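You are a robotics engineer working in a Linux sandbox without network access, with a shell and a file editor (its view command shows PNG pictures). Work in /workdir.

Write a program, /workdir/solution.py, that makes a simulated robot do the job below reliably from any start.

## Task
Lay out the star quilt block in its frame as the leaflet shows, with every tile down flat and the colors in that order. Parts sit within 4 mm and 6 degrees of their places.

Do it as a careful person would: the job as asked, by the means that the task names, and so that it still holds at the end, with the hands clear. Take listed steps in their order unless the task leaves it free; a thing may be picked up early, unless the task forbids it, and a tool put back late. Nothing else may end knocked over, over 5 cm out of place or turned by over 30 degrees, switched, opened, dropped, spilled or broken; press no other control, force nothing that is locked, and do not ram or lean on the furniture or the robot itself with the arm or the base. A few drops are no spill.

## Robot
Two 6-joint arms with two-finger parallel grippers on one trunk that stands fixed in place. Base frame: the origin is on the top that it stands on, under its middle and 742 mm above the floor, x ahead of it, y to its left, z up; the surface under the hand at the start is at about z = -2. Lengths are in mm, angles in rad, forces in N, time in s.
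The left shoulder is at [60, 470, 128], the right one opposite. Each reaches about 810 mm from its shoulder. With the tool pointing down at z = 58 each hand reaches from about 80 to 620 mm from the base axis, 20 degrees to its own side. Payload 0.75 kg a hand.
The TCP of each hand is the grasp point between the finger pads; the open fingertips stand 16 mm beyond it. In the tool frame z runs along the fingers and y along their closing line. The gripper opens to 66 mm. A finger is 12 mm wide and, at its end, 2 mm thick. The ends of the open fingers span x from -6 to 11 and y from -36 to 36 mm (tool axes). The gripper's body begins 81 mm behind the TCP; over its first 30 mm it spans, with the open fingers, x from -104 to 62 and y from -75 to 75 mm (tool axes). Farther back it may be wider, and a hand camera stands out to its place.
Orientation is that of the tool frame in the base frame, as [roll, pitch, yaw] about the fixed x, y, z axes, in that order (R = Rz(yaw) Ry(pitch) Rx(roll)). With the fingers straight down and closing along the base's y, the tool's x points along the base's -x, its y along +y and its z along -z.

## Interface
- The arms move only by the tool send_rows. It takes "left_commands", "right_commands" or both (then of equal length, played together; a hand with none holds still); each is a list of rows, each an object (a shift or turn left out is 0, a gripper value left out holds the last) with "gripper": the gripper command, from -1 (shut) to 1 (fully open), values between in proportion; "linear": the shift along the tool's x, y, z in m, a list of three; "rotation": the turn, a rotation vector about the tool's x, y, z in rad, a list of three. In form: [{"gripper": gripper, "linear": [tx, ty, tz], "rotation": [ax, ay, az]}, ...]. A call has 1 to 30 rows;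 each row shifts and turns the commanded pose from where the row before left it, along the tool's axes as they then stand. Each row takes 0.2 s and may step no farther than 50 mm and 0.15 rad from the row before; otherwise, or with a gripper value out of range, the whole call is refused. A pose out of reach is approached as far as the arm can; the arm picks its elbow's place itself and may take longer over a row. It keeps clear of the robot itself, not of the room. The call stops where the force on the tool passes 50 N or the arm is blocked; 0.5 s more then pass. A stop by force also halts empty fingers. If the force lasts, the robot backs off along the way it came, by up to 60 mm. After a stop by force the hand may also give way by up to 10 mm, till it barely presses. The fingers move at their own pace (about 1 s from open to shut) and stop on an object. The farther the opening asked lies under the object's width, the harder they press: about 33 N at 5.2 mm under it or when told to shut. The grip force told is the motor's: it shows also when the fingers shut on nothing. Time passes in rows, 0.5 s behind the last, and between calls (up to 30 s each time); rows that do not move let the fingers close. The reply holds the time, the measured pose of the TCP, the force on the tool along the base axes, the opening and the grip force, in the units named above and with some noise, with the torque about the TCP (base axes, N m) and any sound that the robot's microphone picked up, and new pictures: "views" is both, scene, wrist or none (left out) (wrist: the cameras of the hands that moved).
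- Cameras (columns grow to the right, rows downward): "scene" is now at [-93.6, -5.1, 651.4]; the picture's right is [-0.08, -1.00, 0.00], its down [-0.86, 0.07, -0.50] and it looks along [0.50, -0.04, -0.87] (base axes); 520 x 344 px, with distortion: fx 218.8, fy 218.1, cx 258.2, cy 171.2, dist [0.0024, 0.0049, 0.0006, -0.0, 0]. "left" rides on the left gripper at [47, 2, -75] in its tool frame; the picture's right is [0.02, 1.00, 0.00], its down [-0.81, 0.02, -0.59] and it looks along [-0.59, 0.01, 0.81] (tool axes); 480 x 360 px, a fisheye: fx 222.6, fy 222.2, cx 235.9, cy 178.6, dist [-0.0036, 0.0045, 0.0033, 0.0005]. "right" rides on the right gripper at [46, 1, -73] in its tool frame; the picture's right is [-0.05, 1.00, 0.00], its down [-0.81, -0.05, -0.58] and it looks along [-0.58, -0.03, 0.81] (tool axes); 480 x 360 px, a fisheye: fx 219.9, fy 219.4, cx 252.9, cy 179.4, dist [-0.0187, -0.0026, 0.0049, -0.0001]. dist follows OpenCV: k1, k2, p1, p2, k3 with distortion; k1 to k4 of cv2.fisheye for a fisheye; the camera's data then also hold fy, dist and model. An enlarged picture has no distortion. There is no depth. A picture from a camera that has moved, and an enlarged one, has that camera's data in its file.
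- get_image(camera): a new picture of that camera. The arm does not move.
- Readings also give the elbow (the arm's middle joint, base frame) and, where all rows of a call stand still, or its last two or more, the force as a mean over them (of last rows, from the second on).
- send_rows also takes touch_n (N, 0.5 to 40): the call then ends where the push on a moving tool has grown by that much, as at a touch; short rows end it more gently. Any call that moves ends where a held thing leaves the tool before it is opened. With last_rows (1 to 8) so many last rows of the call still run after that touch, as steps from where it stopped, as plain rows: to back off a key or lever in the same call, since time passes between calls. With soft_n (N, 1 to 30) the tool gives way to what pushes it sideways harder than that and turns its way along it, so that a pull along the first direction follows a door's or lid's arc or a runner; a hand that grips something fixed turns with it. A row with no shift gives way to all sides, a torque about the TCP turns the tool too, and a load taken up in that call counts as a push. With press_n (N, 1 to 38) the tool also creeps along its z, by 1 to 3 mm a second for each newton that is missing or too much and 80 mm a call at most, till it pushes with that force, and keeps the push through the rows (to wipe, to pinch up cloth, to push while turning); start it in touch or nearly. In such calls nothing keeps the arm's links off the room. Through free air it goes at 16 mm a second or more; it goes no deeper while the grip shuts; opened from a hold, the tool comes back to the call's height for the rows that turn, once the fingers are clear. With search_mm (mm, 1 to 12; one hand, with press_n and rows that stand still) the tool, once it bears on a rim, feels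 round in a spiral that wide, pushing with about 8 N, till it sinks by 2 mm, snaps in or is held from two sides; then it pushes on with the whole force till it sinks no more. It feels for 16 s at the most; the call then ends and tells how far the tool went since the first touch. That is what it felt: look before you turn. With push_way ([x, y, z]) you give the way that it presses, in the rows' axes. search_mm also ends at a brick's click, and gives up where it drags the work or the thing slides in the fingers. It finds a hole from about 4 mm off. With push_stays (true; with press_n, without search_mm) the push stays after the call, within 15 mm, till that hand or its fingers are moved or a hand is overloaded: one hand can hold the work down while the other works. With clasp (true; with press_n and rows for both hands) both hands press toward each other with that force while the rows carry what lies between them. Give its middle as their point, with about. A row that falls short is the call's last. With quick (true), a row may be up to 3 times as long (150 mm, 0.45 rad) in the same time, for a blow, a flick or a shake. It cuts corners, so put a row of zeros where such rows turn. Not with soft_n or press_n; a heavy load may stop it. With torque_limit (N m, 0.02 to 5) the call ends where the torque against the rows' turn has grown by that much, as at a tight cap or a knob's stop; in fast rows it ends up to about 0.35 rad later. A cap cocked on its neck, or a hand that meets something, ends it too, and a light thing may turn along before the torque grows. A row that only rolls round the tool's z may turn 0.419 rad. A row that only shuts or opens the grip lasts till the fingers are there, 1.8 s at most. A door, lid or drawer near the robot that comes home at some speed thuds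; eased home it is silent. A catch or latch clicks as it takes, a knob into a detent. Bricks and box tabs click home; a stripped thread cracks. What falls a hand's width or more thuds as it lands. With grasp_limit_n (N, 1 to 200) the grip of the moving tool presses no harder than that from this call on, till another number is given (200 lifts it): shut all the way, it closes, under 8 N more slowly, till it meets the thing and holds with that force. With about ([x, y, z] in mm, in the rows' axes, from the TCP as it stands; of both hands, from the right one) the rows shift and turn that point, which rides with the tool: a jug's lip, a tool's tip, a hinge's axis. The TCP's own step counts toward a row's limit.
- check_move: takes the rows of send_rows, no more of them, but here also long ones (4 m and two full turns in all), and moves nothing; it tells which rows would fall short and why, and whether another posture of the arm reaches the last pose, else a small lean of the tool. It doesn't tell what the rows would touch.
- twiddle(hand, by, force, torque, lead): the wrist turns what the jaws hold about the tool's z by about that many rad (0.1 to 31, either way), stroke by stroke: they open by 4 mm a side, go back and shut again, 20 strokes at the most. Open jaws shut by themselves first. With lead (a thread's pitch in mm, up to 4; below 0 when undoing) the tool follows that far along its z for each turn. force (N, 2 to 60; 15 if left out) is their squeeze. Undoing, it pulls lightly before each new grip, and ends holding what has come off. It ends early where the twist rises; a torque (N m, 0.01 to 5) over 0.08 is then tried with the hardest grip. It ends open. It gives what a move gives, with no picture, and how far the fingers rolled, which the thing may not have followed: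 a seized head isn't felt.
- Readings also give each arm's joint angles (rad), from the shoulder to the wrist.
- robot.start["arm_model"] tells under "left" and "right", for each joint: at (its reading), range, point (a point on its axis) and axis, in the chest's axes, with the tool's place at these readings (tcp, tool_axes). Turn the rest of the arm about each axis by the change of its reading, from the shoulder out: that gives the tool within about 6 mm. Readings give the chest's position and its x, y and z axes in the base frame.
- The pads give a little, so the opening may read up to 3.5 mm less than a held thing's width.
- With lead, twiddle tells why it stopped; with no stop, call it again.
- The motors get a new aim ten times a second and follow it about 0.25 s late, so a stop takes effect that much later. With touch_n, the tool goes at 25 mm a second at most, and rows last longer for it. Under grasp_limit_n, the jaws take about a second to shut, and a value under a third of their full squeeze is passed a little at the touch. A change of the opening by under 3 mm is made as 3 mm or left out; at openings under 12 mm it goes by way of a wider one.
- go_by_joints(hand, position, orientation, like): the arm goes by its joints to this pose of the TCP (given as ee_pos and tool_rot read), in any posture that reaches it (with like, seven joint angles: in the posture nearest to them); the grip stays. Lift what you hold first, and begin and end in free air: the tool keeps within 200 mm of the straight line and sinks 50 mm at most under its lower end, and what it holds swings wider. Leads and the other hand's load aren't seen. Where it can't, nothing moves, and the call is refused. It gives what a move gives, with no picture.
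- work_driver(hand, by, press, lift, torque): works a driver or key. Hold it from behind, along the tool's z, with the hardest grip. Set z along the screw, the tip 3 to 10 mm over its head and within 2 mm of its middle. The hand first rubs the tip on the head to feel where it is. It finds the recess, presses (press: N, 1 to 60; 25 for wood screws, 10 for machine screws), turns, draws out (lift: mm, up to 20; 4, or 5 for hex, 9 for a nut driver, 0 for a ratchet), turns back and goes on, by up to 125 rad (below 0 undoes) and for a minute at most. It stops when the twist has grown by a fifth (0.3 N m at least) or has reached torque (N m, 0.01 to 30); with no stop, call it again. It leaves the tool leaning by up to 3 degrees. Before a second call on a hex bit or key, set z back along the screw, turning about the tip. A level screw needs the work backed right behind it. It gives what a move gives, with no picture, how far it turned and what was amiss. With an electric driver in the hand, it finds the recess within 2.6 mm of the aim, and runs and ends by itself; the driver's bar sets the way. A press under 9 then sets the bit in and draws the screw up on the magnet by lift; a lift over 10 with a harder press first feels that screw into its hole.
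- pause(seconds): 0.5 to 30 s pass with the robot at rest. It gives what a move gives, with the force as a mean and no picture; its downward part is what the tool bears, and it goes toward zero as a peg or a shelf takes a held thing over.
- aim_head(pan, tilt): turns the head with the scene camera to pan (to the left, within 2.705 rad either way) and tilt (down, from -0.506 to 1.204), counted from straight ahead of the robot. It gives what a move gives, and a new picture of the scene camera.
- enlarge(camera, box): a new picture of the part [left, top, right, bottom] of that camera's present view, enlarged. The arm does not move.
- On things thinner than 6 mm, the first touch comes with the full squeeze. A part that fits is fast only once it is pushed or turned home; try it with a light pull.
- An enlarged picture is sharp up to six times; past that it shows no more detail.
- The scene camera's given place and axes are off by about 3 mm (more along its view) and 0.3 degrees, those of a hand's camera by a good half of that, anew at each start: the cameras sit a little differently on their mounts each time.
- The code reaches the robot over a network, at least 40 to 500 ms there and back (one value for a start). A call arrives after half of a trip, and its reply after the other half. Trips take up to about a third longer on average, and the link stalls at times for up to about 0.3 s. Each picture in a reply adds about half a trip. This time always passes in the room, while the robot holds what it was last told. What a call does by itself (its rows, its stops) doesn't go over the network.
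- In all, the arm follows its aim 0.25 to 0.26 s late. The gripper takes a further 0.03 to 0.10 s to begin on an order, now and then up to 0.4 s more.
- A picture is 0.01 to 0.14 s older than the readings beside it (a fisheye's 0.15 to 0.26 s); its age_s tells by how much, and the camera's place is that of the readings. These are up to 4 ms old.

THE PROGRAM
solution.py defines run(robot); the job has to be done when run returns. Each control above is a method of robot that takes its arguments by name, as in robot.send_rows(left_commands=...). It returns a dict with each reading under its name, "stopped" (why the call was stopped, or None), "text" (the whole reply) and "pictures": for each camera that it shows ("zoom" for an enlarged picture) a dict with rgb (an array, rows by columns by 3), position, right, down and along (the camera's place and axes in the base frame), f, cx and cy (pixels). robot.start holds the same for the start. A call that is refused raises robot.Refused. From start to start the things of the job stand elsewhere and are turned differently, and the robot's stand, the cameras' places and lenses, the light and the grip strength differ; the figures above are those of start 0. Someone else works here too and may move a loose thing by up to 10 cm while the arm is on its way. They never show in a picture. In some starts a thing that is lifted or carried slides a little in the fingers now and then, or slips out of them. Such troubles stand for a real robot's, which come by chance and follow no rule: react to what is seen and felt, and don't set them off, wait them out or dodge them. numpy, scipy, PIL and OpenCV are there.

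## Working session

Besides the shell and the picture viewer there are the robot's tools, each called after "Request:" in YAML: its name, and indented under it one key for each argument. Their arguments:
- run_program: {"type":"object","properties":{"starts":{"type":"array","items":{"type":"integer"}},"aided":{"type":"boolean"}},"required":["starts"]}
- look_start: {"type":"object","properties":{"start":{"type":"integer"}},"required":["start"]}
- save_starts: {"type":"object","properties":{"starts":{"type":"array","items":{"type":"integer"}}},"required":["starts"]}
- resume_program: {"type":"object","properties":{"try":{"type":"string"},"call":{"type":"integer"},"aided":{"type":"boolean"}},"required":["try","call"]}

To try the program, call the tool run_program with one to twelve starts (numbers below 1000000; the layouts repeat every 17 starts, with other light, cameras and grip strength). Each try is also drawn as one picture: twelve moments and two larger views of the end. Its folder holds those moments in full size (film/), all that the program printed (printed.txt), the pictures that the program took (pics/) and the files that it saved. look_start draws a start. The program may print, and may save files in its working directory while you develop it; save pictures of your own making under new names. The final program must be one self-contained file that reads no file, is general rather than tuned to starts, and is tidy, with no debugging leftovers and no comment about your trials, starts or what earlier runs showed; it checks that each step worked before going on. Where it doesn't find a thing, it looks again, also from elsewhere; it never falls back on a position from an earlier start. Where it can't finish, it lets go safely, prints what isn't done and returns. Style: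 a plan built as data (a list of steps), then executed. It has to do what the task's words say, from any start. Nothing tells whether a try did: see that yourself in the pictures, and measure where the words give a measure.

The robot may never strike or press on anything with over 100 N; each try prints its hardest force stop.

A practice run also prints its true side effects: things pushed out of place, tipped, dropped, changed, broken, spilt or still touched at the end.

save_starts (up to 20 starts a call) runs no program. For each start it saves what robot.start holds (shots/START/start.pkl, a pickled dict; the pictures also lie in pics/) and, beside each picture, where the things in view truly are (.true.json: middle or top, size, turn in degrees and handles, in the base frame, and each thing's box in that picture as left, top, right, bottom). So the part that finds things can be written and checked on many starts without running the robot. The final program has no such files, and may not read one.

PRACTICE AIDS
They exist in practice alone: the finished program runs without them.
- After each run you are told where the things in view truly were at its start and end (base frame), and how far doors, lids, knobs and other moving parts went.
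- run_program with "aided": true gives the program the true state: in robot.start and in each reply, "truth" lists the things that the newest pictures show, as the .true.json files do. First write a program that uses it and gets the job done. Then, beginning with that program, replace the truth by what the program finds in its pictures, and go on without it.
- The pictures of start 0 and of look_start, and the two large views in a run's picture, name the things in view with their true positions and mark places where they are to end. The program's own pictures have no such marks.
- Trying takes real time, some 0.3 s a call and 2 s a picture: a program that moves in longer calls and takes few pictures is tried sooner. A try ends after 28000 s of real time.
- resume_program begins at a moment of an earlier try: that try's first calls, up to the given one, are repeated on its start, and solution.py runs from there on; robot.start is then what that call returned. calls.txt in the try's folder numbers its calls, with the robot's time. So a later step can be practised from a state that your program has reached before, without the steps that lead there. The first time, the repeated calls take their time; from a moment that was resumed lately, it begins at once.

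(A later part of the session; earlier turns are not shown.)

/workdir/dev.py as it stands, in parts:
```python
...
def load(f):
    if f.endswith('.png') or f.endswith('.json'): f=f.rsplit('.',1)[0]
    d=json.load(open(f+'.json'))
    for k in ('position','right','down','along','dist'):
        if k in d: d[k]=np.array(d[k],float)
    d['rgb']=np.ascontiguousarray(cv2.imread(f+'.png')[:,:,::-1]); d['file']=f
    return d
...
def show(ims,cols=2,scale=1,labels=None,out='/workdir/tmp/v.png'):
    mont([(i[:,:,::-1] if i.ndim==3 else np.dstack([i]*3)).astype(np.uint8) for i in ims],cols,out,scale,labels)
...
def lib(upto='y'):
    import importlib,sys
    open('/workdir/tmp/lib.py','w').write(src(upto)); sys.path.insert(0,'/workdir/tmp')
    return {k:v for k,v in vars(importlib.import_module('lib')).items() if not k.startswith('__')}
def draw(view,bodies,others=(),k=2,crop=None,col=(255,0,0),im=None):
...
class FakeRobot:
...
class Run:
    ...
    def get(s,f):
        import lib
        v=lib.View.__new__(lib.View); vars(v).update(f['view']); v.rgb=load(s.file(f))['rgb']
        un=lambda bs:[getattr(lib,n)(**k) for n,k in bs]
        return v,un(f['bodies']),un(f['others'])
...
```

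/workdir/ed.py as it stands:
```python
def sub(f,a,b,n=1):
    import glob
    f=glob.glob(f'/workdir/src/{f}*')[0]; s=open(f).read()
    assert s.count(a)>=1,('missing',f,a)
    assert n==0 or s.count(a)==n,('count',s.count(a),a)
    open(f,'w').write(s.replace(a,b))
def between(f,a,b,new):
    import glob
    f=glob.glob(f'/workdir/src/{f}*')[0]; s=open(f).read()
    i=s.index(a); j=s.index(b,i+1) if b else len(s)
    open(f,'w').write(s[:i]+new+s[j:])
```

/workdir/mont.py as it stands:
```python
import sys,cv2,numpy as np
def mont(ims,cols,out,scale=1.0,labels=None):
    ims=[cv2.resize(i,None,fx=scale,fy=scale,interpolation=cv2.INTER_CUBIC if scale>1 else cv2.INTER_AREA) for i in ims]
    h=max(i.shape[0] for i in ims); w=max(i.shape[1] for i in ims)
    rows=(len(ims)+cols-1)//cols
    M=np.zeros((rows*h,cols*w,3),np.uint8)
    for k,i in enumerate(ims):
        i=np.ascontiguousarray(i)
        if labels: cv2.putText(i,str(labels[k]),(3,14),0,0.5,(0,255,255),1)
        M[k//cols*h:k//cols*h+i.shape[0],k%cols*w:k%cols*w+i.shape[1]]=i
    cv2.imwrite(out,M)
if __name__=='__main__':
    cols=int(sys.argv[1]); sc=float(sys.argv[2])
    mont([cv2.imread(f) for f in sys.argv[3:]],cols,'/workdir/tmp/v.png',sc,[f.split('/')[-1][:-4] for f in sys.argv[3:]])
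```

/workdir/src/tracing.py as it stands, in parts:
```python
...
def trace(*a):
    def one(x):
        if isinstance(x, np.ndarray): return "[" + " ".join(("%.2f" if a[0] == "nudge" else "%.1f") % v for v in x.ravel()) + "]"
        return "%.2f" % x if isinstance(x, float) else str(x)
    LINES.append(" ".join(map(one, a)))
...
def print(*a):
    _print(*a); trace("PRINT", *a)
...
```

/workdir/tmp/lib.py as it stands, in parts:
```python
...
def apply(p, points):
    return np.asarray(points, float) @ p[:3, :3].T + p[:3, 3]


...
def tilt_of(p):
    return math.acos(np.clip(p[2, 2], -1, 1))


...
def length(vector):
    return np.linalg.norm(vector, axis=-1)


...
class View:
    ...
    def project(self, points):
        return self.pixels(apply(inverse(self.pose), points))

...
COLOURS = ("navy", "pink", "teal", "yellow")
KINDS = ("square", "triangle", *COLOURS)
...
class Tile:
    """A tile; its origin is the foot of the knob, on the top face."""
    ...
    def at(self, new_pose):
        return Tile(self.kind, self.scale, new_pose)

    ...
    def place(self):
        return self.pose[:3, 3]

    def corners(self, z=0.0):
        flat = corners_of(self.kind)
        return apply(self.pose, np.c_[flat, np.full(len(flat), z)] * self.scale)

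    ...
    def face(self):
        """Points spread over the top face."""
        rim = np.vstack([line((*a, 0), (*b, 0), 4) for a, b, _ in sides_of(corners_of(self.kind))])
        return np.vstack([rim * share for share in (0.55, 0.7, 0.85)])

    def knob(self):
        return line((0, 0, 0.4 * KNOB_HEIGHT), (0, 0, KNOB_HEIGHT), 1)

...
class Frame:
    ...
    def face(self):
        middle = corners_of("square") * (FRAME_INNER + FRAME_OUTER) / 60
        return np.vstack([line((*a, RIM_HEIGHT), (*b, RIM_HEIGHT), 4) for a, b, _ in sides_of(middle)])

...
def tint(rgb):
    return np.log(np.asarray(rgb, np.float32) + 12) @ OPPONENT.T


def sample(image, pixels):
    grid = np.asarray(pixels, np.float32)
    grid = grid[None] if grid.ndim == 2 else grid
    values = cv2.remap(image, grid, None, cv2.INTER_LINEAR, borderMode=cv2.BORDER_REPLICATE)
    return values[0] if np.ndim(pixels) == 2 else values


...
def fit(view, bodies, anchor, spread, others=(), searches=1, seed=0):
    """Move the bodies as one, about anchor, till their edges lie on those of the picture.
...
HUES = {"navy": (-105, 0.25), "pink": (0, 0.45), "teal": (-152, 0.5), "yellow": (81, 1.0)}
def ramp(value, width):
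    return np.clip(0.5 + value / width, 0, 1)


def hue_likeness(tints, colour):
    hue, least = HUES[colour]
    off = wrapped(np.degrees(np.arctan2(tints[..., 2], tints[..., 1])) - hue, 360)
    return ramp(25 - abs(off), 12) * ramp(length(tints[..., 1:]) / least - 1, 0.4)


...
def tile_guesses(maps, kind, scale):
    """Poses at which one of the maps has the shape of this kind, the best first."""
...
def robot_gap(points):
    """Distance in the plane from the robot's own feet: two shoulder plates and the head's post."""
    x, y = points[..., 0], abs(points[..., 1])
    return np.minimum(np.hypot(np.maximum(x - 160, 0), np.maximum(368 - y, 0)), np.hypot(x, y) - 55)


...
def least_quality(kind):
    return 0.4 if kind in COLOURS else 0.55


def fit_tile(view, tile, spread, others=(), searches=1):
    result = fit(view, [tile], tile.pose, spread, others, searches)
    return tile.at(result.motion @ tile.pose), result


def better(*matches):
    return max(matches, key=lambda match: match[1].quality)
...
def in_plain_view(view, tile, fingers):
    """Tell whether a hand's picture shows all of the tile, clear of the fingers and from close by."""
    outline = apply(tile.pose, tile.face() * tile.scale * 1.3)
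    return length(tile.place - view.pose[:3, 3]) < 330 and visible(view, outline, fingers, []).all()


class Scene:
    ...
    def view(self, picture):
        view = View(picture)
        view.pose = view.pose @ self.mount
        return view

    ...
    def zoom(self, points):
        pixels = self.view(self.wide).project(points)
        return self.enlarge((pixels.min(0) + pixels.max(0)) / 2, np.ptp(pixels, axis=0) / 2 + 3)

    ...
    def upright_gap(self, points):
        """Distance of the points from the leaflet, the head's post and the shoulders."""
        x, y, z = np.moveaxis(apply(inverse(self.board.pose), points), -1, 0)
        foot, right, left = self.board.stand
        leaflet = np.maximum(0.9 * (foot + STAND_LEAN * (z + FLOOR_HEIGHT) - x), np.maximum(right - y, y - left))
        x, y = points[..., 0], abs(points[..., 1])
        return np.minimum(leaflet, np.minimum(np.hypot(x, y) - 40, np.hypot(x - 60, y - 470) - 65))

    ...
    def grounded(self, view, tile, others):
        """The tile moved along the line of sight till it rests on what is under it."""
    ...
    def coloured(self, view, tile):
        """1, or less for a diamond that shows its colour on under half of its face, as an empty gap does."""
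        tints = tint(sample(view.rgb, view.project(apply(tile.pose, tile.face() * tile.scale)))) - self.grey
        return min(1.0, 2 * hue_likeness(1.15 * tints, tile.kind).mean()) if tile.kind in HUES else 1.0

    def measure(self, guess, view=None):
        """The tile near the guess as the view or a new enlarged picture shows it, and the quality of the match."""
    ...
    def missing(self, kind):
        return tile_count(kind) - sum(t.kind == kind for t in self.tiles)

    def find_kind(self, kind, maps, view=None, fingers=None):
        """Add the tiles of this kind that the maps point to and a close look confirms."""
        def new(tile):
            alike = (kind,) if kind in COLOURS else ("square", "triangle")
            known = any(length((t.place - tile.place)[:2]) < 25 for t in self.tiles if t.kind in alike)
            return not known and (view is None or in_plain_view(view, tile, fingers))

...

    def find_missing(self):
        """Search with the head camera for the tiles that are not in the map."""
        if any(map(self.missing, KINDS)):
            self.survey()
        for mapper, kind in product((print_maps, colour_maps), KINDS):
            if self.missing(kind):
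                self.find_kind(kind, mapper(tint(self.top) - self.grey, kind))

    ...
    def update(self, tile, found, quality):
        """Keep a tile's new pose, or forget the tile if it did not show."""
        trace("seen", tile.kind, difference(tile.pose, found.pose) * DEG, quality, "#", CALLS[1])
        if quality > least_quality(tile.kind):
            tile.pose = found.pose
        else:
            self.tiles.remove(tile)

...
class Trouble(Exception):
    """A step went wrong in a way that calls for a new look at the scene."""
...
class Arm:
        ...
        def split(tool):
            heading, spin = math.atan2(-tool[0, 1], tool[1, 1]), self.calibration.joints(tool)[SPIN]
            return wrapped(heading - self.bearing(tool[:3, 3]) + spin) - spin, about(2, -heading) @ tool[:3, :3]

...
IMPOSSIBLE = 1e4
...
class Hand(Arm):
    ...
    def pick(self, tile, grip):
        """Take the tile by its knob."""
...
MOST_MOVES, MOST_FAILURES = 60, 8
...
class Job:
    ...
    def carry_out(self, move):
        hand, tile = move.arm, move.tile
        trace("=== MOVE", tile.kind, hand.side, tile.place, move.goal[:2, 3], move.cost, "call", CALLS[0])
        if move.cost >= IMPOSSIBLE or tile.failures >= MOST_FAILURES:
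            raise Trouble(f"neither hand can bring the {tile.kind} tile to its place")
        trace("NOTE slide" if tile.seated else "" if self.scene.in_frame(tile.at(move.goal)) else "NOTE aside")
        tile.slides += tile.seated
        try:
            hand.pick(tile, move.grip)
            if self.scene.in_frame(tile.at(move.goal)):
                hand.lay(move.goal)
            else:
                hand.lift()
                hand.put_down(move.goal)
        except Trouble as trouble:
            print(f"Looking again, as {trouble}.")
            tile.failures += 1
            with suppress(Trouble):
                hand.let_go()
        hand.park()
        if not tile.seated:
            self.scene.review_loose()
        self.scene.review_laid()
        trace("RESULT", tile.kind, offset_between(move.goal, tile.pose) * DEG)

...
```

Request:
run_program:
  starts: [218,231,247,203,209,212]
  aided: true

```text
start 218: the program ran to its end; ended at 527 s after 302 calls; force stops 0; side effects: none; picture: runs/028_start218/film.png
truly, at the start (base frame, mm): diamond tile middle [390.0, 342.0, 17.0], turned 143.0 degrees; diamond tile middle [155.0, 204.0, 7.0], turned 169.0 degrees; diamond tile middle [499.0, -103.0, 17.0], turned -169.0 degrees; diamond tile middle [139.0, -97.0, 7.0], turned -152.0 degrees; diamond tile middle [295.0, 284.0, 17.0], turned -75.0 degrees; diamond tile middle [470.0, 314.0, 17.0], turned 100.0 degrees; diamond tile middle [522.0, 89.0, 17.0], turned -65.0 degrees; diamond tile middle [369.0, -135.0, 17.0], turned 177.0 degrees; triangle tile middle [257.0, 523.0, 14.0], turned 84.0 degrees; triangle tile middle [437.0, 446.0, 17.0], turned 64.0 degrees; triangle tile middle [470.0, -255.0, 17.0],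 turned -3.0 degrees; triangle tile middle [601.0, -159.0, 7.0], turned -84.0 degrees; square tile middle [209.0, 395.0, 17.0], turned -114.0 degrees; square tile middle [456.0, 521.0, 17.0], turned 1.0 degrees; square tile middle [311.0, -251.0, 17.0], turned 12.0 degrees; square tile middle [596.0, -314.0, 15.0], turned -179.0 degrees
truly, at the end (base frame, mm): diamond tile middle [390.0, 342.0, 17.0], turned 143.0 degrees; diamond tile middle [155.0, 204.0, 7.0], turned 169.0 degrees; diamond tile middle [314.0, 64.0, 27.0], turned -152.0 degrees; diamond tile middle [139.0, -97.0, 7.0], turned -152.0 degrees; diamond tile middle [295.0, 284.0, 17.0], turned -75.0 degrees; diamond tile middle [470.0, 314.0, 17.0], turned 100.0 degrees; diamond tile middle [522.0, 89.0, 17.0], turned -65.0 degrees; diamond tile middle [369.0, -135.0, 17.0], turned 177.0 degrees; triangle tile middle [257.0, 523.0, 14.0], turned 84.0 degrees; triangle tile middle [437.0, 446.0, 17.0], turned 64.0 degrees; triangle tile middle [470.0, -255.0, 17.0], turned -3.0 degrees; triangle tile middle [601.0, -159.0, 7.0], turned -84.0 degrees; square tile middle [209.0, 395.0, 17.0], turned -114.0 degrees; square tile middle [456.0, 521.0, 17.0], turned 1.0 degrees; square tile middle [311.0, -251.0, 17.0], turned 12.0 degrees; square tile middle [596.0, -314.0, 15.0], turned -179.0 degrees
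hidden teal [529.5  88.5  12.4]
STOP a teal tile is nowhere to be seen
Not done: 1 of the teal tiles not in place.
real 572 s, cpu 76 s, {'===': 1, 'RETRY': 0, 'nudge': 11, 'STOP': 0}

start 231: the program ran to its end; ended at 510 s after 288 calls; force stops 0; side effects: none; picture: runs/028_start231/film.png
truly, at the start (base frame, mm): diamond tile middle [343.0, -267.0, 12.0], turned -68.0 degrees; diamond tile middle [140.0, 137.0, 2.0], turned -140.0 degrees; diamond tile middle [380.0, 267.0, 12.0], turned 117.0 degrees; diamond tile middle [444.0, -118.0, 12.0], turned 90.0 degrees; diamond tile middle [309.0, 252.0, 12.0], turned 105.0 degrees; diamond tile middle [468.0, 278.0, 12.0], turned -119.0 degrees; diamond tile middle [389.0, -153.0, 12.0], turned 84.0 degrees; diamond tile middle [518.0, -115.0, 12.0], turned -24.0 degrees; triangle tile middle [298.0, 389.0, 12.0], turned -60.0 degrees; triangle tile middle [355.0, 421.0, 12.0], turned -62.0 degrees; triangle tile middle [402.0, -251.0, 12.0], turned 112.0 degrees; triangle tile middle [473.0, -359.0, 2.0], turned -12.0 degrees; square tile middle [107.0, 269.0, 2.0], turned 170.0 degrees; square tile middle [429.0, 475.0, 12.0], turned -21.0 degrees; square tile middle [340.0, -387.0, 2.0], turned 78.0 degrees; square tile middle [620.0, -324.0, 2.0], turned -151.0 degrees
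truly, at the end (base frame, mm): diamond tile middle [343.0, -267.0, 12.0], turned -68.0 degrees; diamond tile middle [140.0, 137.0, 2.0], turned -140.0 degrees; diamond tile middle [380.0, 267.0, 12.0], turned 117.0 degrees; diamond tile middle [374.0, 121.0, 22.0], turned 77.0 degrees; diamond tile middle [309.0, 252.0, 12.0], turned 105.0 degrees; diamond tile middle [468.0, 278.0, 12.0], turned -119.0 degrees; diamond tile middle [389.0, -153.0, 12.0], turned 84.0 degrees; diamond tile middle [350.0, 15.0, 22.0], turned 77.0 degrees; triangle tile middle [298.0, 389.0, 12.0], turned -60.0 degrees; triangle tile middle [355.0, 421.0, 12.0], turned -62.0 degrees; triangle tile middle [402.0, -251.0, 12.0], turned 112.0 degrees; triangle tile middle [473.0, -359.0, 2.0], turned -12.0 degrees; square tile middle [107.0, 269.0, 2.0], turned 170.0 degrees; square tile middle [429.0, 475.0, 12.0], turned -21.0 degrees; square tile middle [340.0, -387.0, 2.0], turned 78.0 degrees; square tile middle [620.0, -324.0, 2.0], turned -151.0 degrees
hidden yellow [ 443.6 -119.5   11.8]
The block is laid.
real 578 s, cpu 62 s, {'===': 2, 'RETRY': 0, 'nudge': 10, 'STOP': 0}

start 247: the program ran to its end; ended at 430 s after 236 calls; force stops 0; side effects: none; picture: runs/028_start247/film.png
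truly, at the start (base frame, mm): diamond tile middle [373.0, -238.0, 20.0], turned 58.0 degrees; diamond tile middle [298.0, -259.0, 20.0], turned -47.0 degrees; diamond tile middle [195.0, 341.0, 20.0], turned -69.0 degrees; diamond tile middle [127.0, -141.0, 11.0], turned 81.0 degrees; diamond tile middle [438.0, 182.0, 20.0], turned -38.0 degrees; diamond tile middle [460.0, -246.0, 20.0], turned -46.0 degrees; diamond tile middle [303.0, 205.0, 20.0], turned 125.0 degrees; diamond tile middle [362.0, 186.0, 20.0], turned -99.0 degrees; triangle tile middle [342.0, 328.0, 20.0], turned -31.0 degrees; triangle tile middle [391.0, 427.0, 11.0], turned 35.0 degrees; triangle tile middle [522.0, -445.0, 17.0], turned 48.0 degrees; triangle tile middle [296.0, -482.0, 11.0], turned -157.0 degrees; square tile middle [156.0, 236.0, 15.0], turned -177.0 degrees; square tile middle [516.0, 404.0, 15.0], turned -46.0 degrees; square tile middle [207.0, -469.0, 16.0], turned -173.0 degrees; square tile middle [404.0, -373.0, 20.0], turned -53.0 degrees
truly, at the end (base frame, mm): diamond tile middle [347.0, -76.0, 30.0], turned 114.0 degrees; diamond tile middle [298.0, -259.0, 20.0], turned -47.0 degrees; diamond tile middle [195.0, 341.0, 20.0], turned -69.0 degrees; diamond tile middle [127.0, -141.0, 11.0], turned 81.0 degrees; diamond tile middle [306.0, 20.0, 30.0], turned -66.0 degrees; diamond tile middle [460.0, -246.0, 20.0], turned -46.0 degrees; diamond tile middle [303.0, 205.0, 20.0], turned 125.0 degrees; diamond tile middle [362.0, 186.0, 20.0], turned -99.0 degrees; triangle tile middle [342.0, 328.0, 20.0], turned -31.0 degrees; triangle tile middle [391.0, 427.0, 11.0], turned 35.0 degrees; triangle tile middle [522.0, -445.0, 17.0], turned 48.0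 degrees; triangle tile middle [296.0, -482.0, 11.0], turned -157.0 degrees; square tile middle [156.0, 236.0, 15.0], turned -177.0 degrees; square tile middle [516.0, 404.0, 15.0], turned -46.0 degrees; square tile middle [207.0, -469.0, 16.0], turned -173.0 degrees; square tile middle [404.0, -373.0, 20.0], turned -53.0 degrees
hidden navy [442.9 180.1  11.8]
The block is laid.
real 486 s, cpu 50 s, {'===': 2, 'RETRY': 0, 'nudge': 21, 'STOP': 0}

start 203: the program ran to its end; ended at 482 s after 291 calls; force stops 0; side effects: none; picture: runs/028_start203/film.png
truly, at the start (base frame, mm): diamond tile middle [452.0, 228.0, 16.0], turned -51.0 degrees; diamond tile middle [286.0, 193.0, 16.0], turned 62.0 degrees; diamond tile middle [560.0, -206.0, 16.0], turned 98.0 degrees; diamond tile middle [238.0, -203.0, 11.0], turned 119.0 degrees; diamond tile middle [380.0, 228.0, 16.0], turned -35.0 degrees; diamond tile middle [437.0, -233.0, 16.0], turned 39.0 degrees; diamond tile middle [363.0, -209.0, 16.0], turned 61.0 degrees; diamond tile middle [514.0, 222.0, 16.0], turned -73.0 degrees; triangle tile middle [385.0, 377.0, 16.0], turned -123.0 degrees; triangle tile middle [442.0, 428.0, 16.0], turned 31.0 degrees; triangle tile middle [362.0, -292.0, 16.0], turned -45.0 degrees; triangle tile middle [401.0, -414.0, 16.0], turned -164.0 degrees; square tile middle [240.0, 443.0, 11.0], turned 52.0 degrees; square tile middle [531.0, 335.0, 16.0], turned -114.0 degrees; square tile middle [302.0, -357.0, 16.0], turned 3.0 degrees; square tile middle [545.0, -411.0, 16.0], turned 41.0 degrees
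truly, at the end (base frame, mm): diamond tile middle [452.0, 228.0, 16.0], turned -51.0 degrees; diamond tile middle [286.0, 193.0, 16.0], turned 62.0 degrees; diamond tile middle [344.0, -12.0, 26.0], turned -157.0 degrees; diamond tile middle [238.0, -203.0, 11.0], turned 119.0 degrees; diamond tile middle [380.0, 228.0, 16.0], turned -35.0 degrees; diamond tile middle [437.0, -233.0, 16.0], turned 39.0 degrees; diamond tile middle [452.0, 33.0, 26.0], turned 23.0 degrees; diamond tile middle [514.0, 222.0, 16.0], turned -73.0 degrees; triangle tile middle [385.0, 377.0, 16.0], turned -123.0 degrees; triangle tile middle [442.0, 428.0, 16.0], turned 31.0 degrees; triangle tile middle [362.0, -292.0, 16.0], turned -45.0 degrees; triangle tile middle [401.0, -414.0, 16.0], turned -164.0 degrees; square tile middle [240.0, 443.0, 11.0], turned 52.0 degrees; square tile middle [531.0, 335.0, 16.0], turned -114.0 degrees; square tile middle [302.0, -357.0, 16.0], turned 3.0 degrees; square tile middle [545.0, -411.0, 16.0], turned 41.0 degrees
hidden teal [ 360.1 -208.0   12.4]
The block is laid.
real 578 s, cpu 65 s, {'===': 2, 'RETRY': 0, 'nudge': 15, 'STOP': 0}

start 209: the program ran to its end; ended at 539 s after 317 calls; force stops 0; side effects: none; picture: runs/028_start209/film.png
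truly, at the start (base frame, mm): diamond tile middle [391.0, -312.0, 13.0], turned -135.0 degrees; diamond tile middle [212.0, 329.0, 4.0], turned -101.0 degrees; diamond tile middle [523.0, -112.0, 13.0], turned 85.0 degrees; diamond tile middle [104.0, -203.0, 4.0], turned 166.0 degrees; diamond tile middle [501.0, 42.0, 13.0], turned 103.0 degrees; diamond tile middle [425.0, 72.0, 13.0], turned 92.0 degrees; diamond tile middle [305.0, -355.0, 13.0], turned -110.0 degrees; diamond tile middle [313.0, 99.0, 13.0], turned -115.0 degrees; triangle tile middle [392.0, 273.0, 13.0], turned 94.0 degrees; triangle tile middle [472.0, 306.0, 6.0], turned 79.0 degrees; triangle tile middle [291.0, -498.0, 13.0], turned 71.0 degrees; triangle tile middle [369.0, -479.0, 13.0], turned 86.0 degrees; square tile middle [288.0, 221.0, 13.0], turned 111.0 degrees; square tile middle [521.0, 200.0, 13.0], turned 77.0 degrees; square tile middle [156.0, -105.0, 4.0], turned 161.0 degrees; square tile middle [467.0, -517.0, 13.0], turned 72.0 degrees
truly, at the end (base frame, mm): diamond tile middle [391.0, -312.0, 13.0], turned -135.0 degrees; diamond tile middle [212.0, 329.0, 4.0], turned -101.0 degrees; diamond tile middle [352.0, -197.0, 24.0], turned 140.0 degrees; diamond tile middle [104.0, -203.0, 4.0], turned 166.0 degrees; diamond tile middle [501.0, 42.0, 13.0], turned 103.0 degrees; diamond tile middle [425.0, 72.0, 13.0], turned 92.0 degrees; diamond tile middle [305.0, -355.0, 13.0], turned -110.0 degrees; diamond tile middle [313.0, 99.0, 13.0], turned -115.0 degrees; triangle tile middle [392.0, 273.0, 13.0], turned 94.0 degrees; triangle tile middle [371.0, -39.0, 24.0], turned 172.0 degrees; triangle tile middle [443.0, -134.0, 24.0], turned 82.0 degrees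; triangle tile middle [277.0, -110.0, 24.0], turned -98.0 degrees; square tile middle [288.0, 221.0, 13.0], turned 111.0 degrees; square tile middle [521.0, 200.0, 13.0], turned 77.0 degrees; square tile middle [156.0, -105.0, 4.0], turned 161.0 degrees; square tile middle [467.0, -517.0, 13.0], turned 72.0 degrees
hidden triangle [386.7 273.1  12.2]
Looking again, as the triangle tile is not where it was seen.
Looking again, as the triangle tile is not where it was seen.
STOP neither hand can bring the triangle tile to its place
Not done: 1 of the triangle tiles not in place.
real 673 s, cpu 85 s, {'===': 7, 'RETRY': 0, 'nudge': 46, 'STOP': 0}

start 212: the program ran to its end; ended at 359 s after 228 calls; force stops 0; side effects: none; picture: runs/028_start212/film.png
truly, at the start (base frame, mm): diamond tile middle [407.0, -156.0, 17.0], turned -83.0 degrees; diamond tile middle [302.0, 344.0, 17.0], turned -48.0 degrees; diamond tile middle [482.0, -182.0, 17.0], turned 116.0 degrees; diamond tile middle [110.0, -140.0, 8.0], turned 140.0 degrees; diamond tile middle [550.0, 94.0, 17.0], turned 88.0 degrees; diamond tile middle [389.0, 257.0, 17.0], turned 102.0 degrees; diamond tile middle [331.0, -165.0, 17.0], turned 117.0 degrees; diamond tile middle [476.0, 256.0, 17.0], turned 96.0 degrees; triangle tile middle [412.0, 426.0, 17.0], turned 48.0 degrees; triangle tile middle [502.0, 472.0, 11.0], turned 68.0 degrees; triangle tile middle [325.0, -290.0, 17.0], turned -80.0 degrees; triangle tile middle [385.0, -295.0, 17.0], turned 80.0 degrees; square tile middle [339.0, 458.0, 17.0], turned -161.0 degrees; square tile middle [630.0, 469.0, 8.0], turned -100.0 degrees; square tile middle [180.0, -366.0, 8.0], turned 143.0 degrees; square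 tile middle [467.0, -351.0, 17.0], turned 177.0 degrees
truly, at the end (base frame, mm): diamond tile middle [407.0, -156.0, 17.0], turned -83.0 degrees; diamond tile middle [302.0, 344.0, 17.0], turned -48.0 degrees; diamond tile middle [482.0, -182.0, 17.0], turned 116.0 degrees; diamond tile middle [110.0, -140.0, 8.0], turned 140.0 degrees; diamond tile middle [550.0, 94.0, 17.0], turned 88.0 degrees; diamond tile middle [389.0, 257.0, 17.0], turned 102.0 degrees; diamond tile middle [331.0, -165.0, 17.0], turned 117.0 degrees; diamond tile middle [476.0, 256.0, 17.0], turned 96.0 degrees; triangle tile middle [298.0, 68.0, 28.0], turned -98.0 degrees; triangle tile middle [398.0, 143.0, 28.0], turned 172.0 degrees; triangle tile middle [325.0, -290.0, 17.0], turned -80.0 degrees; triangle tile middle [371.0, -31.0, 28.0], turned -8.0 degrees; square tile middle [339.0, 458.0, 17.0], turned -161.0 degrees; square tile middle [630.0, 469.0, 8.0], turned -100.0 degrees; square tile middle [180.0, -366.0, 8.0], turned 143.0 degrees; square tile middle [467.0, -351.0, 17.0], turned 177.0 degrees
hidden triangle [ 321.2 -293.4   12.7]
STOP neither hand can bring the triangle tile to its place
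Not done: 1 of the triangle tiles not in place.
real 469 s, cpu 41 s, {'===': 4, 'RETRY': 0, 'nudge': 47, 'STOP': 0}
```

```bash
cd /workdir && export OMP_NUM_THREADS=1 && for s in 209 212; do echo $s; awk '/^calibration/{c++} c>=2' runs/028_start$s/trace.txt | grep -E '^(guess|===|PRINT|sight|RESULT)' | awk '!/^guess/ || $NF>0.5' | cut -c1-150; done; cat > t47.py <<'E'
from dev import *
import sys
globals().update(lib()); import lib as B
ims=[];labs=[]
from dataclasses import replace
for r in sys.argv[1:]:
    R=Run(r)
    for f in R.fits:
        if f['view']['fisheye'] and len(f['bodies'])==1 and f['bodies'][0][0]=='Tile' and np.ndim(f['spread'])==1:
            if f['spread'][0]==7: 
                if 'best' not in vars() or best is None or f['result']['quality']>best['result']['quality']: best=f
            elif f['spread'][2]==0:
                if max(best['result']['quality'],f['result']['quality'])>.53:
                    v,bs,o=R.get(best); bs=[replace(x,pose=best['result']['motion']@x.pose) for x in bs]
                    ims.append(draw(v,bs,o,2,crop=(150,110))); labs.append('%.2f flat %.2f tilt %.0f z%.0f'%(best['result']['quality'],f['result']['quality'],np.degrees(tilt_of(bs[0].pose)),bs[0].place[2]))
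                best=None
show(ims[:8],4,1,labs)
E
python3 t47.py 028_start209 028_start212
```

```text
209
=== MOVE triangle right [368.2 -463.8 12.2] [266.9 -103.4] 0.63 call 87
sight [0.2 -0.9 0.6 -0.6 -0.2 0.1] 0.89 # 50
sight [-0.1 -0.3 -0.8 -0.2 -0.0 0.0] 0.86 # 51
guess triangle [490.9 -101.1 37.9] 0.74
RESULT triangle [0.7 0.9 0.0 0.0 0.0 -0.2]
=== MOVE triangle right [490.9 -101.1 37.9] [341.8 -201.5] 0.86 call 134
sight [-0.3 -6.4 -1.4 -0.1 -0.4 -1.5] 0.20 # 67
PRINT Looking again, as the triangle tile is not where it was seen.
RESULT triangle [163.6 98.3 -2.9 34.2 2.7 171.5]
=== MOVE triangle left [465.3 303.7 6.3] [364.9 -28.5] 0.85 call 159
sight [0.8 0.6 -2.5 0.5 0.8 0.1] 0.97 # 84
sight [0.0 0.2 -0.2 -0.1 0.0 -0.1] 0.96 # 85
RESULT triangle [-1.2 -0.5 0.0 0.0 0.0 0.1]
=== MOVE triangle right [291.0 -484.0 12.2] [439.9 -126.5] 0.94 call 210
sight [0.3 -0.2 -0.1 0.5 -0.2 -0.0] 0.87 # 92
sight [0.0 0.2 -0.5 0.0 -0.1 -0.1] 0.85 # 93
RESULT triangle [-0.7 -0.1 0.0 0.0 0.0 0.2]
=== MOVE triangle right [505.4 -103.1 19.1] [341.8 -201.5] 6.68 call 241
sight [-7.1 -0.5 -1.6 -1.2 11.1 -0.7] 0.53 # 99
sight [0.0 0.2 -0.4 -0.1 0.1 -0.2] 0.44 # 100
PRINT Looking again, as the triangle tile is not where it was seen.
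RESULT triangle [155.2 99.8 6.4 0.2 -9.3 -62.9]
=== MOVE triangle right [497.0 -101.7 28.4] [341.8 -201.5] 1.26 call 267
sight [11.2 -0.4 -10.2 -12.9 -6.2 -24.7] 0.79 # 115
sight [0.6 9.5 -6.5 9.3 19.1 25.2] 0.82 # 116
guess triangle [340.7 -187.0 31.9] 0.52
guess triangle [565.8 -153.2 9.2] 0.57
RESULT triangle [0.2 0.6 0.0 0.0 0.0 -0.2]
=== MOVE triangle right [565.8 -153.2 9.2] [341.8 -201.5] 10002.33 call 313
PRINT Not done: 1 of the triangle tiles not in place.
212
=== MOVE triangle left [512.1 468.7 7.9] [402.8 147.3] 0.63 call 86
sight [2.5 0.0 -0.2 -0.8 0.3 -0.2] 0.96 # 50
sight [-0.0 -0.3 -0.3 -0.3 -0.1 -0.0] 0.97 # 51
guess triangle [591.7 32.2 26.6] 0.59
RESULT triangle [-0.0 -0.9 0.0 0.0 0.0 0.1]
=== MOVE triangle left [420.0 422.7 12.7] [296.2 68.2] 0.64 call 135
sight [1.5 0.1 0.2 -0.9 -0.8 0.1] 0.96 # 68
sight [0.0 -0.3 -0.6 -0.1 -0.1 0.2] 0.96 # 69
RESULT triangle [0.5 -0.3 0.0 0.0 0.0 -0.1]
=== MOVE triangle right [389.2 -299.0 12.7] [375.3 -38.3] 0.71 call 172
sight [0.4 -1.4 0.1 -0.5 -0.0 -0.1] 0.98 # 75
sight [0.1 -0.1 -0.2 0.2 0.1 -0.0] 0.98 # 76
RESULT triangle [-1.9 0.7 0.0 0.0 0.0 -0.0]
=== MOVE triangle right [591.7 32.2 26.6] [205.0 135.0] 20040.24 call 224
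PRINT Not done: 1 of the triangle tiles not in place.Traceback (most recent call last):
  File "/workdir/t47.py", line 17, in <module>
    show(ims[:8],4,1,labs)
    ~~~~^^^^^^^^^^^^^^^^^^
  File "/workdir/dev.py", line 13, in show
    mont([(i[:,:,::-1] if i.ndim==3 else np.dstack([i]*3)).astype(np.uint8) for i in ims],cols,out,scale,labels)
    ~~~~^^^^^^^^^^^^^^^^^^^^^^^^^^^^^^^^^^^^^^^^^^^^^^^^^^^^^^^^^^^^^^^^^^^^^^^^^^^^^^^^^^^^^^^^^^^^^^^^^^^^^^^^
  File "/workdir/mont.py", line 4, in mont
    h=max(i.shape[0] for i in ims); w=max(i.shape[1] for i in ims)
ValueError: max() iterable argument is empty
```

View /workdir/tmp/v.png

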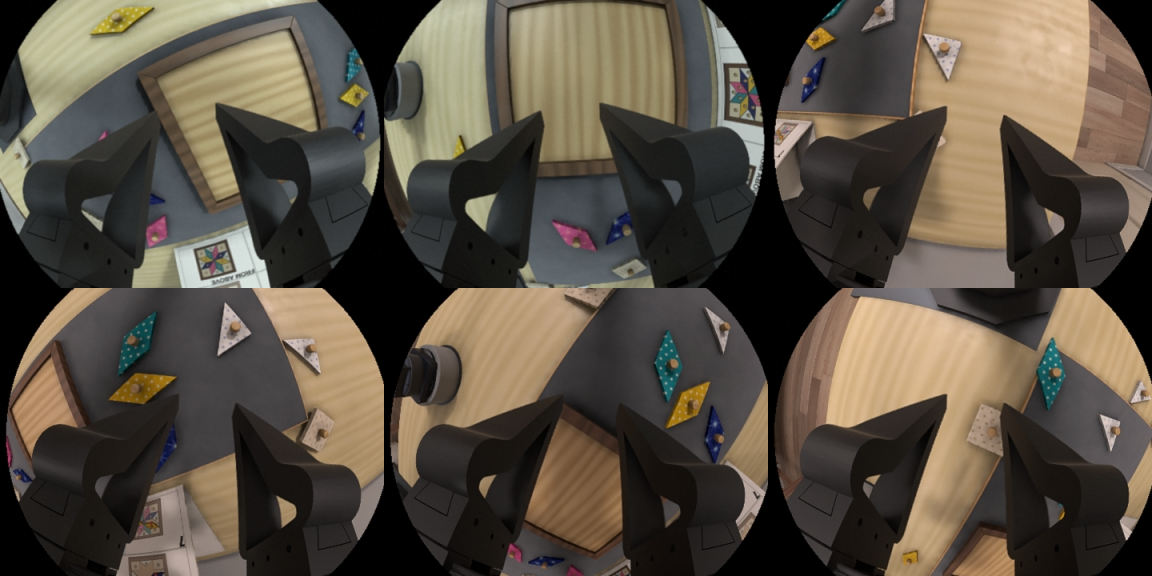

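```bash
cd /workdir && export OMP_NUM_THREADS=1 && cat t41.py; nproc
```

```text
from dev import *
import time,sys
globals().update(lib()); import lib as B
if os.environ.get("P"): B.colour_maps=B.print_maps
HARD=[210,212,231,203,209,249,238,104,204,216,218,221]
for s in list(map(int,sys.argv[1:])) or HARD+list(range(12)):
    sup=[]; B.trace=lambda *a: sup.append(a[-1]); t0=time.time()
    S=Scene(FakeRobot(s)); S.aim(0,.95); ok=S.locate_frame()
    if not ok: print(s,'NO FRAME'); continue
    order=S.read_leaflet()
    S.find_missing(); T=truth(s)
    C=np.array([t['centre'] for t in T]); P=np.array([apply(t.pose,np.array([0,4.3*(t.kind=='triangle'),5])*t.scale) for t in S.tiles]); j=length(P[:,None]-C).argmin(1)
    A=np.c_[P[:,:2],np.ones(len(P))]; res=C[j]-P; g=length(res)<25; M=np.linalg.lstsq(A[g],res[g],rcond=None)[0]; res-=A@M
    sup=np.array(sup)
    print(s,''.join(c[0] for c in order or []),'missing',[k for k in KINDS if S.missing(k)],abs(res).max(0),'tilt err %.1f'%max(abs(np.degrees(tilt_of(t.pose))-T[k]['tilt']) for t,k in zip(S.tiles,j)),len(sup),np.sort(sup)[-18:-13],np.ptp(S.board.extent,axis=0).round(),np.round(S.board.stand),'%.0fs'%(time.time()-t0))
    S.robot=None; S.truth=[(t['name'][:3],c-np.r_[c[:2],1]@M) for t,c in zip(T,C)]; pickle.dump(S,open(f'tmp/scene{s}.pkl','wb'))
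1
```

```bash
cd /workdir && export OMP_NUM_THREADS=1 && cat > t50.py <<'E'
from dev import *
import time,sys
globals().update(lib()); import lib as B
B.trace=lambda *a:None
HARD=[210,212,231,203,209,249,238,104,204,216,218,221]
out=[]
for s in HARD+list(range(12)):
    t0=time.time()
    S=pickle.load(open(f'tmp/scene{s}.pkl','rb')); S.robot=FakeRobot(s); true=S.tiles
    for t in true:
        S.tiles=[u for u in true if u is not t]
        v=S.zoom(t.corners()); tile,q=S.measure(t,v); out.append((s,True,tile,q,t))
    for kind in KINDS:
        alike = (kind,) if kind in COLOURS else ("square", "triangle")
        S.tiles=[u for u in true if u.kind in alike]; done=[]
        for mapper in (print_maps,colour_maps):
            G=[S.grounded(S.view(S.wide),g,[]) for g in tile_guesses(mapper(tint(S.top)-S.grey,kind),kind,S.frame.scale) if min(robot_gap(g.place),S.upright_gap(g.place))>-10][:20]
            for g in G:
                if any(length((t.place-g.place)[:2])<25 for t in S.tiles): continue
                tile,q=S.measure(g)
                if any(length((t.place-tile.place)[:2])<25 for t in S.tiles): continue
                out.append((s,False,tile,q,g))
    print(s,sum(o[0]==s and not o[1] for o in out),[(o[2].kind,round(o[3],2)) for o in out if o[0]==s and not o[1] and o[3]>least_quality(o[2].kind)-.05],'%.0fs'%(time.time()-t0),flush=True)
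    pickle.dump(out,open('tmp/cands.pkl','wb'))
E
python3 t50.py | sed 's/np.float64//g'
```

```text
Still running in the background as job /tmp/bash_jobs.1000/f7ec1481f9a5 (pid 8324).
```

```bash
cd /workdir && export OMP_NUM_THREADS=1 && cat > t51.py <<'E'
from dev import *
globals().update(lib()); import lib as B
B.trace=lambda *a:None
out=pickle.load(open('tmp/cands.pkl','rb')); rows=[]; ims=[]; labs=[]
for s in dict.fromkeys(o[0] for o in out):
    S=pickle.load(open(f'tmp/scene{s}.pkl','rb')); S.robot=FakeRobot(s)
    for _,tr,t,q,g in [o for o in out if o[0]==s and (o[1] or o[3]>least_quality(o[2].kind)-.05)]:
        v=S.zoom(g.corners())
        F=tint(sample(v.rgb,v.project(apply(t.pose,t.face()*t.scale))))-S.grey
        K=np.median(tint(sample(v.rgb,v.project(apply(t.pose,t.knob()*t.scale))))-S.grey,0)
        m=np.median(F,0)
        rows.append((tr,t.kind,s,np.r_[q,np.degrees(tilt_of(t.pose)),S.upright_gap(t.place),m,np.percentile(F[:,0],15),np.percentile(length(F[:,1:]),85),K,K-m]))
        if not tr and q>least_quality(t.kind): ims.append(draw(v,[t],[],1,crop=(110,80))); labs.append('%d %.2f'%(s,q))
print(len({o[0] for o in out}),'scenes',len(out)); print('q tilt gap face(3) L15 C85 knob(3) knob-face(3)')
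for ks in [("square","triangle")]+[(c,) for c in COLOURS]:
    X=np.array([r[3] for r in rows if r[0] and r[1] in ks]); print(ks,len(X)); print(X.min(0)); print(X.max(0))
    F=sorted([r for r in rows if not r[0] and r[1] in ks],key=lambda r:-r[3][0]); print(len(F),'false')
    for r in F[:22]: print(' ',r[1][:3],r[2],' '.join('%.2f'%x for x in r[3]))
pickle.dump(rows,open('tmp/rows.pkl','wb'))
if ims: show(ims[:15],5,1,labs)
E
python3 t51.py
```

```text
21 scenes 895
q tilt gap face(3) L15 C85 knob(3) knob-face(3)
('square', 'triangle') 168
[ 0.62  0.   64.79  0.35  0.01  0.05  0.23  0.07  0.13  0.16  0.3  -0.46  0.08  0.14]
[  0.87  20.77 273.95   1.05   0.12   0.25   0.92   0.4    0.84   0.27   0.61  -0.09   0.22   0.52]
24 false
  tri 6 0.73 40.61 -30.13 0.62 0.04 0.09 0.58 0.10 0.77 0.03 0.08 0.15 -0.00 -0.01
  tri 2 0.72 38.85 -27.81 0.75 0.05 0.09 0.72 0.11 0.88 0.04 0.09 0.13 -0.00 -0.00
  squ 212 0.71 0.00 203.53 0.78 0.07 0.11 0.56 0.19 0.93 0.04 0.08 0.15 -0.02 -0.03
  tri 104 0.68 45.75 47.15 0.24 0.12 0.17 0.19 0.23 0.47 0.16 0.21 0.23 0.04 0.04
  tri 221 0.68 45.82 424.24 0.55 0.16 0.33 0.32 0.47 0.30 0.06 0.08 -0.25 -0.10 -0.25
  tri 216 0.67 41.84 414.80 0.65 0.10 0.34 0.44 0.42 0.35 0.04 0.10 -0.29 -0.06 -0.24
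  squ 4 0.66 44.36 415.08 0.52 0.15 0.23 0.36 0.36 0.47 0.03 0.07 -0.06 -0.13 -0.17
  tri 238 0.66 48.40 45.68 0.09 0.14 0.21 0.02 0.27 0.12 0.12 0.32 0.03 -0.02 0.11
  tri 204 0.65 39.40 353.94 0.31 0.10 0.27 0.30 0.33 0.63 0.06 0.09 0.32 -0.03 -0.18
  tri 216 0.65 41.74 416.73 0.55 0.13 0.47 0.52 0.49 0.49 0.08 0.25 -0.06 -0.05 -0.22
  tri 216 0.64 38.97 92.50 0.11 0.09 0.30 -0.01 0.32 0.37 0.06 0.12 0.26 -0.03 -0.18
  tri 2 0.64 45.55 39.12 0.15 0.10 0.21 0.11 0.24 0.46 0.11 0.33 0.32 0.01 0.12
  tri 3 0.64 45.20 236.63 0.39 0.15 0.19 0.34 0.26 0.58 0.05 0.07 0.19 -0.10 -0.13
  tri 2 0.62 37.14 191.49 0.30 0.07 0.17 0.27 0.19 0.60 0.04 0.08 0.31 -0.03 -0.09
  tri 210 0.62 38.14 496.89 0.47 0.07 0.15 0.44 0.17 0.68 0.04 0.07 0.21 -0.03 -0.08
  squ 221 0.62 45.88 422.47 0.68 0.16 0.31 0.62 0.44 0.77 0.07 0.12 0.09 -0.09 -0.20
  tri 6 0.61 38.09 495.89 0.43 0.10 0.11 0.40 0.15 0.61 0.03 0.05 0.18 -0.07 -0.06
  tri 2 0.61 37.11 219.93 0.30 0.06 0.16 0.28 0.18 0.60 0.04 0.08 0.31 -0.03 -0.08
  tri 7 0.60 37.97 183.37 0.27 0.09 0.18 0.23 0.21 0.60 0.04 0.09 0.33 -0.05 -0.09
  tri 7 0.59 8.96 215.35 0.81 0.08 0.20 0.72 0.24 0.26 0.11 0.26 -0.55 0.02 0.05
  squ 1 0.58 38.20 160.55 0.31 0.05 0.17 0.17 0.19 0.69 0.03 0.08 0.38 -0.02 -0.09
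  tri 204 0.57 36.90 4.65 0.42 0.06 0.11 0.27 0.16 0.63 0.04 0.10 0.21 -0.02 -0.01
('navy',) 42
[ 0.56  0.   23.19 -0.63 -0.29 -0.87 -0.77  0.8   0.24  0.17  0.36  0.83  0.27  1.02]
[  0.88   0.71 250.97  -0.24  -0.1   -0.65  -0.36   1.01   0.7    0.26   0.58   1.01   0.54   1.45]
0 false
('pink',) 42
[ 0.5   0.   50.42  0.1   0.71 -0.11 -0.    0.81  0.28  0.16  0.34  0.06 -0.74  0.34]
[  0.88  18.81 277.55   0.61   0.93   0.08   0.52   1.05   0.81   0.25   0.53   0.23  -0.53   0.51]
0 false
('teal',) 42
[ 0.76  0.   29.74 -0.22 -1.29 -0.73 -0.38  1.07  0.29  0.16  0.34  0.44  1.01  0.78]
[  0.9    0.   241.59   0.21  -0.84  -0.42   0.07   1.62   0.81   0.24   0.52   0.69   1.48   1.22]
0 false
('yellow',) 42
[ 0.53  0.   57.27 -0.12  0.19  1.06 -0.2   1.15  0.34  0.16  0.3   0.13 -0.09 -1.58]
[  0.92  18.05 264.57   0.43   0.32   2.05   0.37   2.28   0.77   0.27   0.58   0.57  -0.01  -0.66]
0 false
```

```bash
cd /workdir && export OMP_NUM_THREADS=1 && python3 - <<'E'
from ed import *
between('d_','    def coloured(self','    def measure','''    def coloured(self, view, tile):
        """1, or less for a diamond that lacks its colour, or another tile that is not pale with a browner knob."""
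        face, knob = (tint(sample(view.rgb, view.project(apply(tile.pose, points * tile.scale)))) - self.grey
                      for points in (tile.face(), tile.knob()))
        if tile.kind in HUES:
            return min(1.0, 2 * hue_likeness(1.15 * face, tile.kind).mean())
        face, knob = np.median(face, 0), np.median(knob, 0)
        return ramp(0.6 - length(face[1:]), 0.2) * ramp((knob - face) @ (0, 2, 1) - 0.15, 0.1)

''')
E
cat > t52.py <<'E'
from dev import *
globals().update(lib()); import lib as B
rows=pickle.load(open('tmp/rows.pkl','rb'))
for tr in (True,False): print(tr,np.sort([r[3][-3:]@(0,2,1) for r in rows if r[0]==tr and r[1] not in HUES])[::1 if tr else -1][:8])
for d in sorted(glob.glob('runs/026_*')+glob.glob('runs/018_*')):
    R=Run(os.path.basename(d)); X=[]; cache={}; T=[]
    for f in R.fits:
        b=f['bodies'][0]
        if b[0]=='Tile' and len(f['bodies'])==1 and f['view']['fisheye'] and f['result']['quality']>.8: T.append(np.degrees(tilt_of(f['result']['motion']@b[1]['pose'])))
        if not f['view']['fisheye'] and b[0]=='Tile' and b[1]['kind'] not in HUES and f['spread'][0]==1.2:
            n=f['view']['number']
            if n not in cache: cache[n]=R.get(f)[0]
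            v=cache[n]; t=Tile(b[1]['kind'],b[1]['scale'],f['result']['motion']@b[1]['pose'])
            F,K=(np.median(tint(sample(v.rgb,v.project(apply(t.pose,p*t.scale)))),0) for p in (t.face(),t.knob()))
            X.append((K-F)@(0,2,1))
    print(d[5:],len(X),'%.2f %.2f'%(min(X),max(X)),'tilt %.0f'%max(T),end=' | ')
E
python3 t52.py; cat /tmp/bash_jobs.1000/f7ec1481f9a5/stdout | tail -4 | cut -c1-200
```

```text
True [0.31 0.35 0.37 0.37 0.38 0.38 0.38 0.38]
False [ 2.13  0.13  0.11  0.1   0.06 -0.01 -0.02 -0.02]
018_start14 100 0.39 0.76 tilt 17 | 018_start15 100 0.38 0.76 tilt 12 | 018_start16 100 0.45 0.90 tilt 11 | 018_start17 100 0.37 0.73 tilt 11 | 018_start18 108 0.45 0.90 tilt 15 | 018_start19 100 0.48 0.88 tilt 16 | 018_start20 103 0.39 0.76 tilt 13 | 018_start21 100 0.51 0.87 tilt 13 | 018_start22 108 0.40 0.73 tilt 12 | 018_start23 100 0.41 0.82 tilt 11 | 018_start24 100 0.36 0.74 tilt 15 | 018_start25 100 0.46 0.85 tilt 16 | 026_start104 100 0.40 0.77 tilt 18 | 026_start203 100 0.39 0.77 tilt 15 | 026_start204 100 0.45 0.90 tilt 12 | 026_start209 100 0.41 0.81 tilt 12 | 026_start210 100 0.32 0.66 tilt 12 | 026_start212 100 0.40 0.77 tilt 16 | 026_start216 100 0.40 0.80 tilt 16 | 026_start218 108 0.39 0.77 tilt 17 | 026_start231 100 0.37 0.73 tilt 3 | 026_start238 104 0.41 0.79 tilt 11 | 026_start247 100 0.41 0.77 tilt 23 | 026_start249 100 0.37 0.78 tilt 21 | 
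```

```bash
cd /workdir && export OMP_NUM_THREADS=1 && python3 - <<'E'
from ed import *
sub('d_','''def fit_tile(view, tile, spread, others=(), searches=1):
    result = fit(view, [tile], tile.pose, spread, others, searches)
    return tile.at(result.motion @ tile.pose), result
''','''def fit_tile(view, tile, spread, others=(), searches=1):
    """Fit a tile that lies somewhere; a steep one is not believed, as any straight edge looks like that."""
    result = fit(view, [tile], tile.pose, spread, others, searches)
    found = tile.at(result.motion @ tile.pose)
    return found, replace(result, quality=result.quality * ramp(0.65 - tilt_of(found.pose), 0.1))
''')
between('d_','        def new(tile):','    def find_missing(self)','''        def possible(tile):
            return (min(robot_gap(tile.place), self.upright_gap(tile.place)) > -10
                    and (view is None or in_plain_view(view, tile, fingers)))

        def known(tile):
            alike = (kind,) if kind in COLOURS else ("square", "triangle")
            return any(length((t.place - tile.place)[:2]) < 25 for t in self.tiles if t.kind in alike)

        guesses = [self.grounded(view or self.view(self.wide), guess, [])
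                   for guess in tile_guesses(maps, kind, self.frame.scale) if possible(guess)]
        for guess in guesses[:20]:
            if self.missing(kind) and not known(guess):
                tile, quality = self.measure(guess, view)
                trace("guess", kind, tile.place, quality * possible(tile))
                if quality > least_quality(kind) and possible(tile) and not known(tile):
                    self.tiles.append(tile)

''')
sub('i_','''        if move.cost >= IMPOSSIBLE or tile.failures >= MOST_FAILURES:''','''        if tile.failures >= MOST_FAILURES:''')
sub('i_','''            hand.pick(tile, move.grip)
''','''            if move.cost >= IMPOSSIBLE:
                raise Trouble(f"no grip on the {tile.kind} tile is in reach")
            hand.pick(tile, move.grip)
''')
E
awk '/^RESULT/{c++} c>=1' runs/028_start218/trace.txt | grep -E '^(guess|travel)' | cut -c1-6 | uniq -c | tr '\n' ' ';  awk '/^RESULT/{c++} c>=1' runs/028_start218/trace.txt | grep -E '^(guess)' | tail -12
python3 - <<'E'
import sys; sys.path.insert(0,'/workdir')
from dev import *
fs=sorted(glob.glob('runs/028_start218/pics/*_left.png'),key=lambda p:int(os.path.basename(p).split('_')[0]))
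print(len(fs)); show([load(f)['rgb'] for f in fs[-12:-3]],3,.7,[os.path.basename(f) for f in fs[-12:-3]])
E
```

```text
      2 travel       2 guess        2 travel       2 guess        2 travel       2 guess       35 travel       2 guess        6 travel       2 guess        2 travel guess teal [530.0 87.4 12.4] 0.00
guess teal [530.0 87.4 12.4] 0.00
guess teal [528.7 89.1 12.4] 0.00
guess teal [528.7 89.1 12.4] 0.00
guess teal [529.6 88.5 12.4] 0.00
guess teal [529.6 88.5 12.4] 0.00
guess teal [530.9 90.9 9.0] 0.00
guess teal [530.9 90.9 9.0] 0.00
guess teal [529.6 88.5 12.4] 0.00
guess teal [529.6 88.5 12.4] 0.00
26
```

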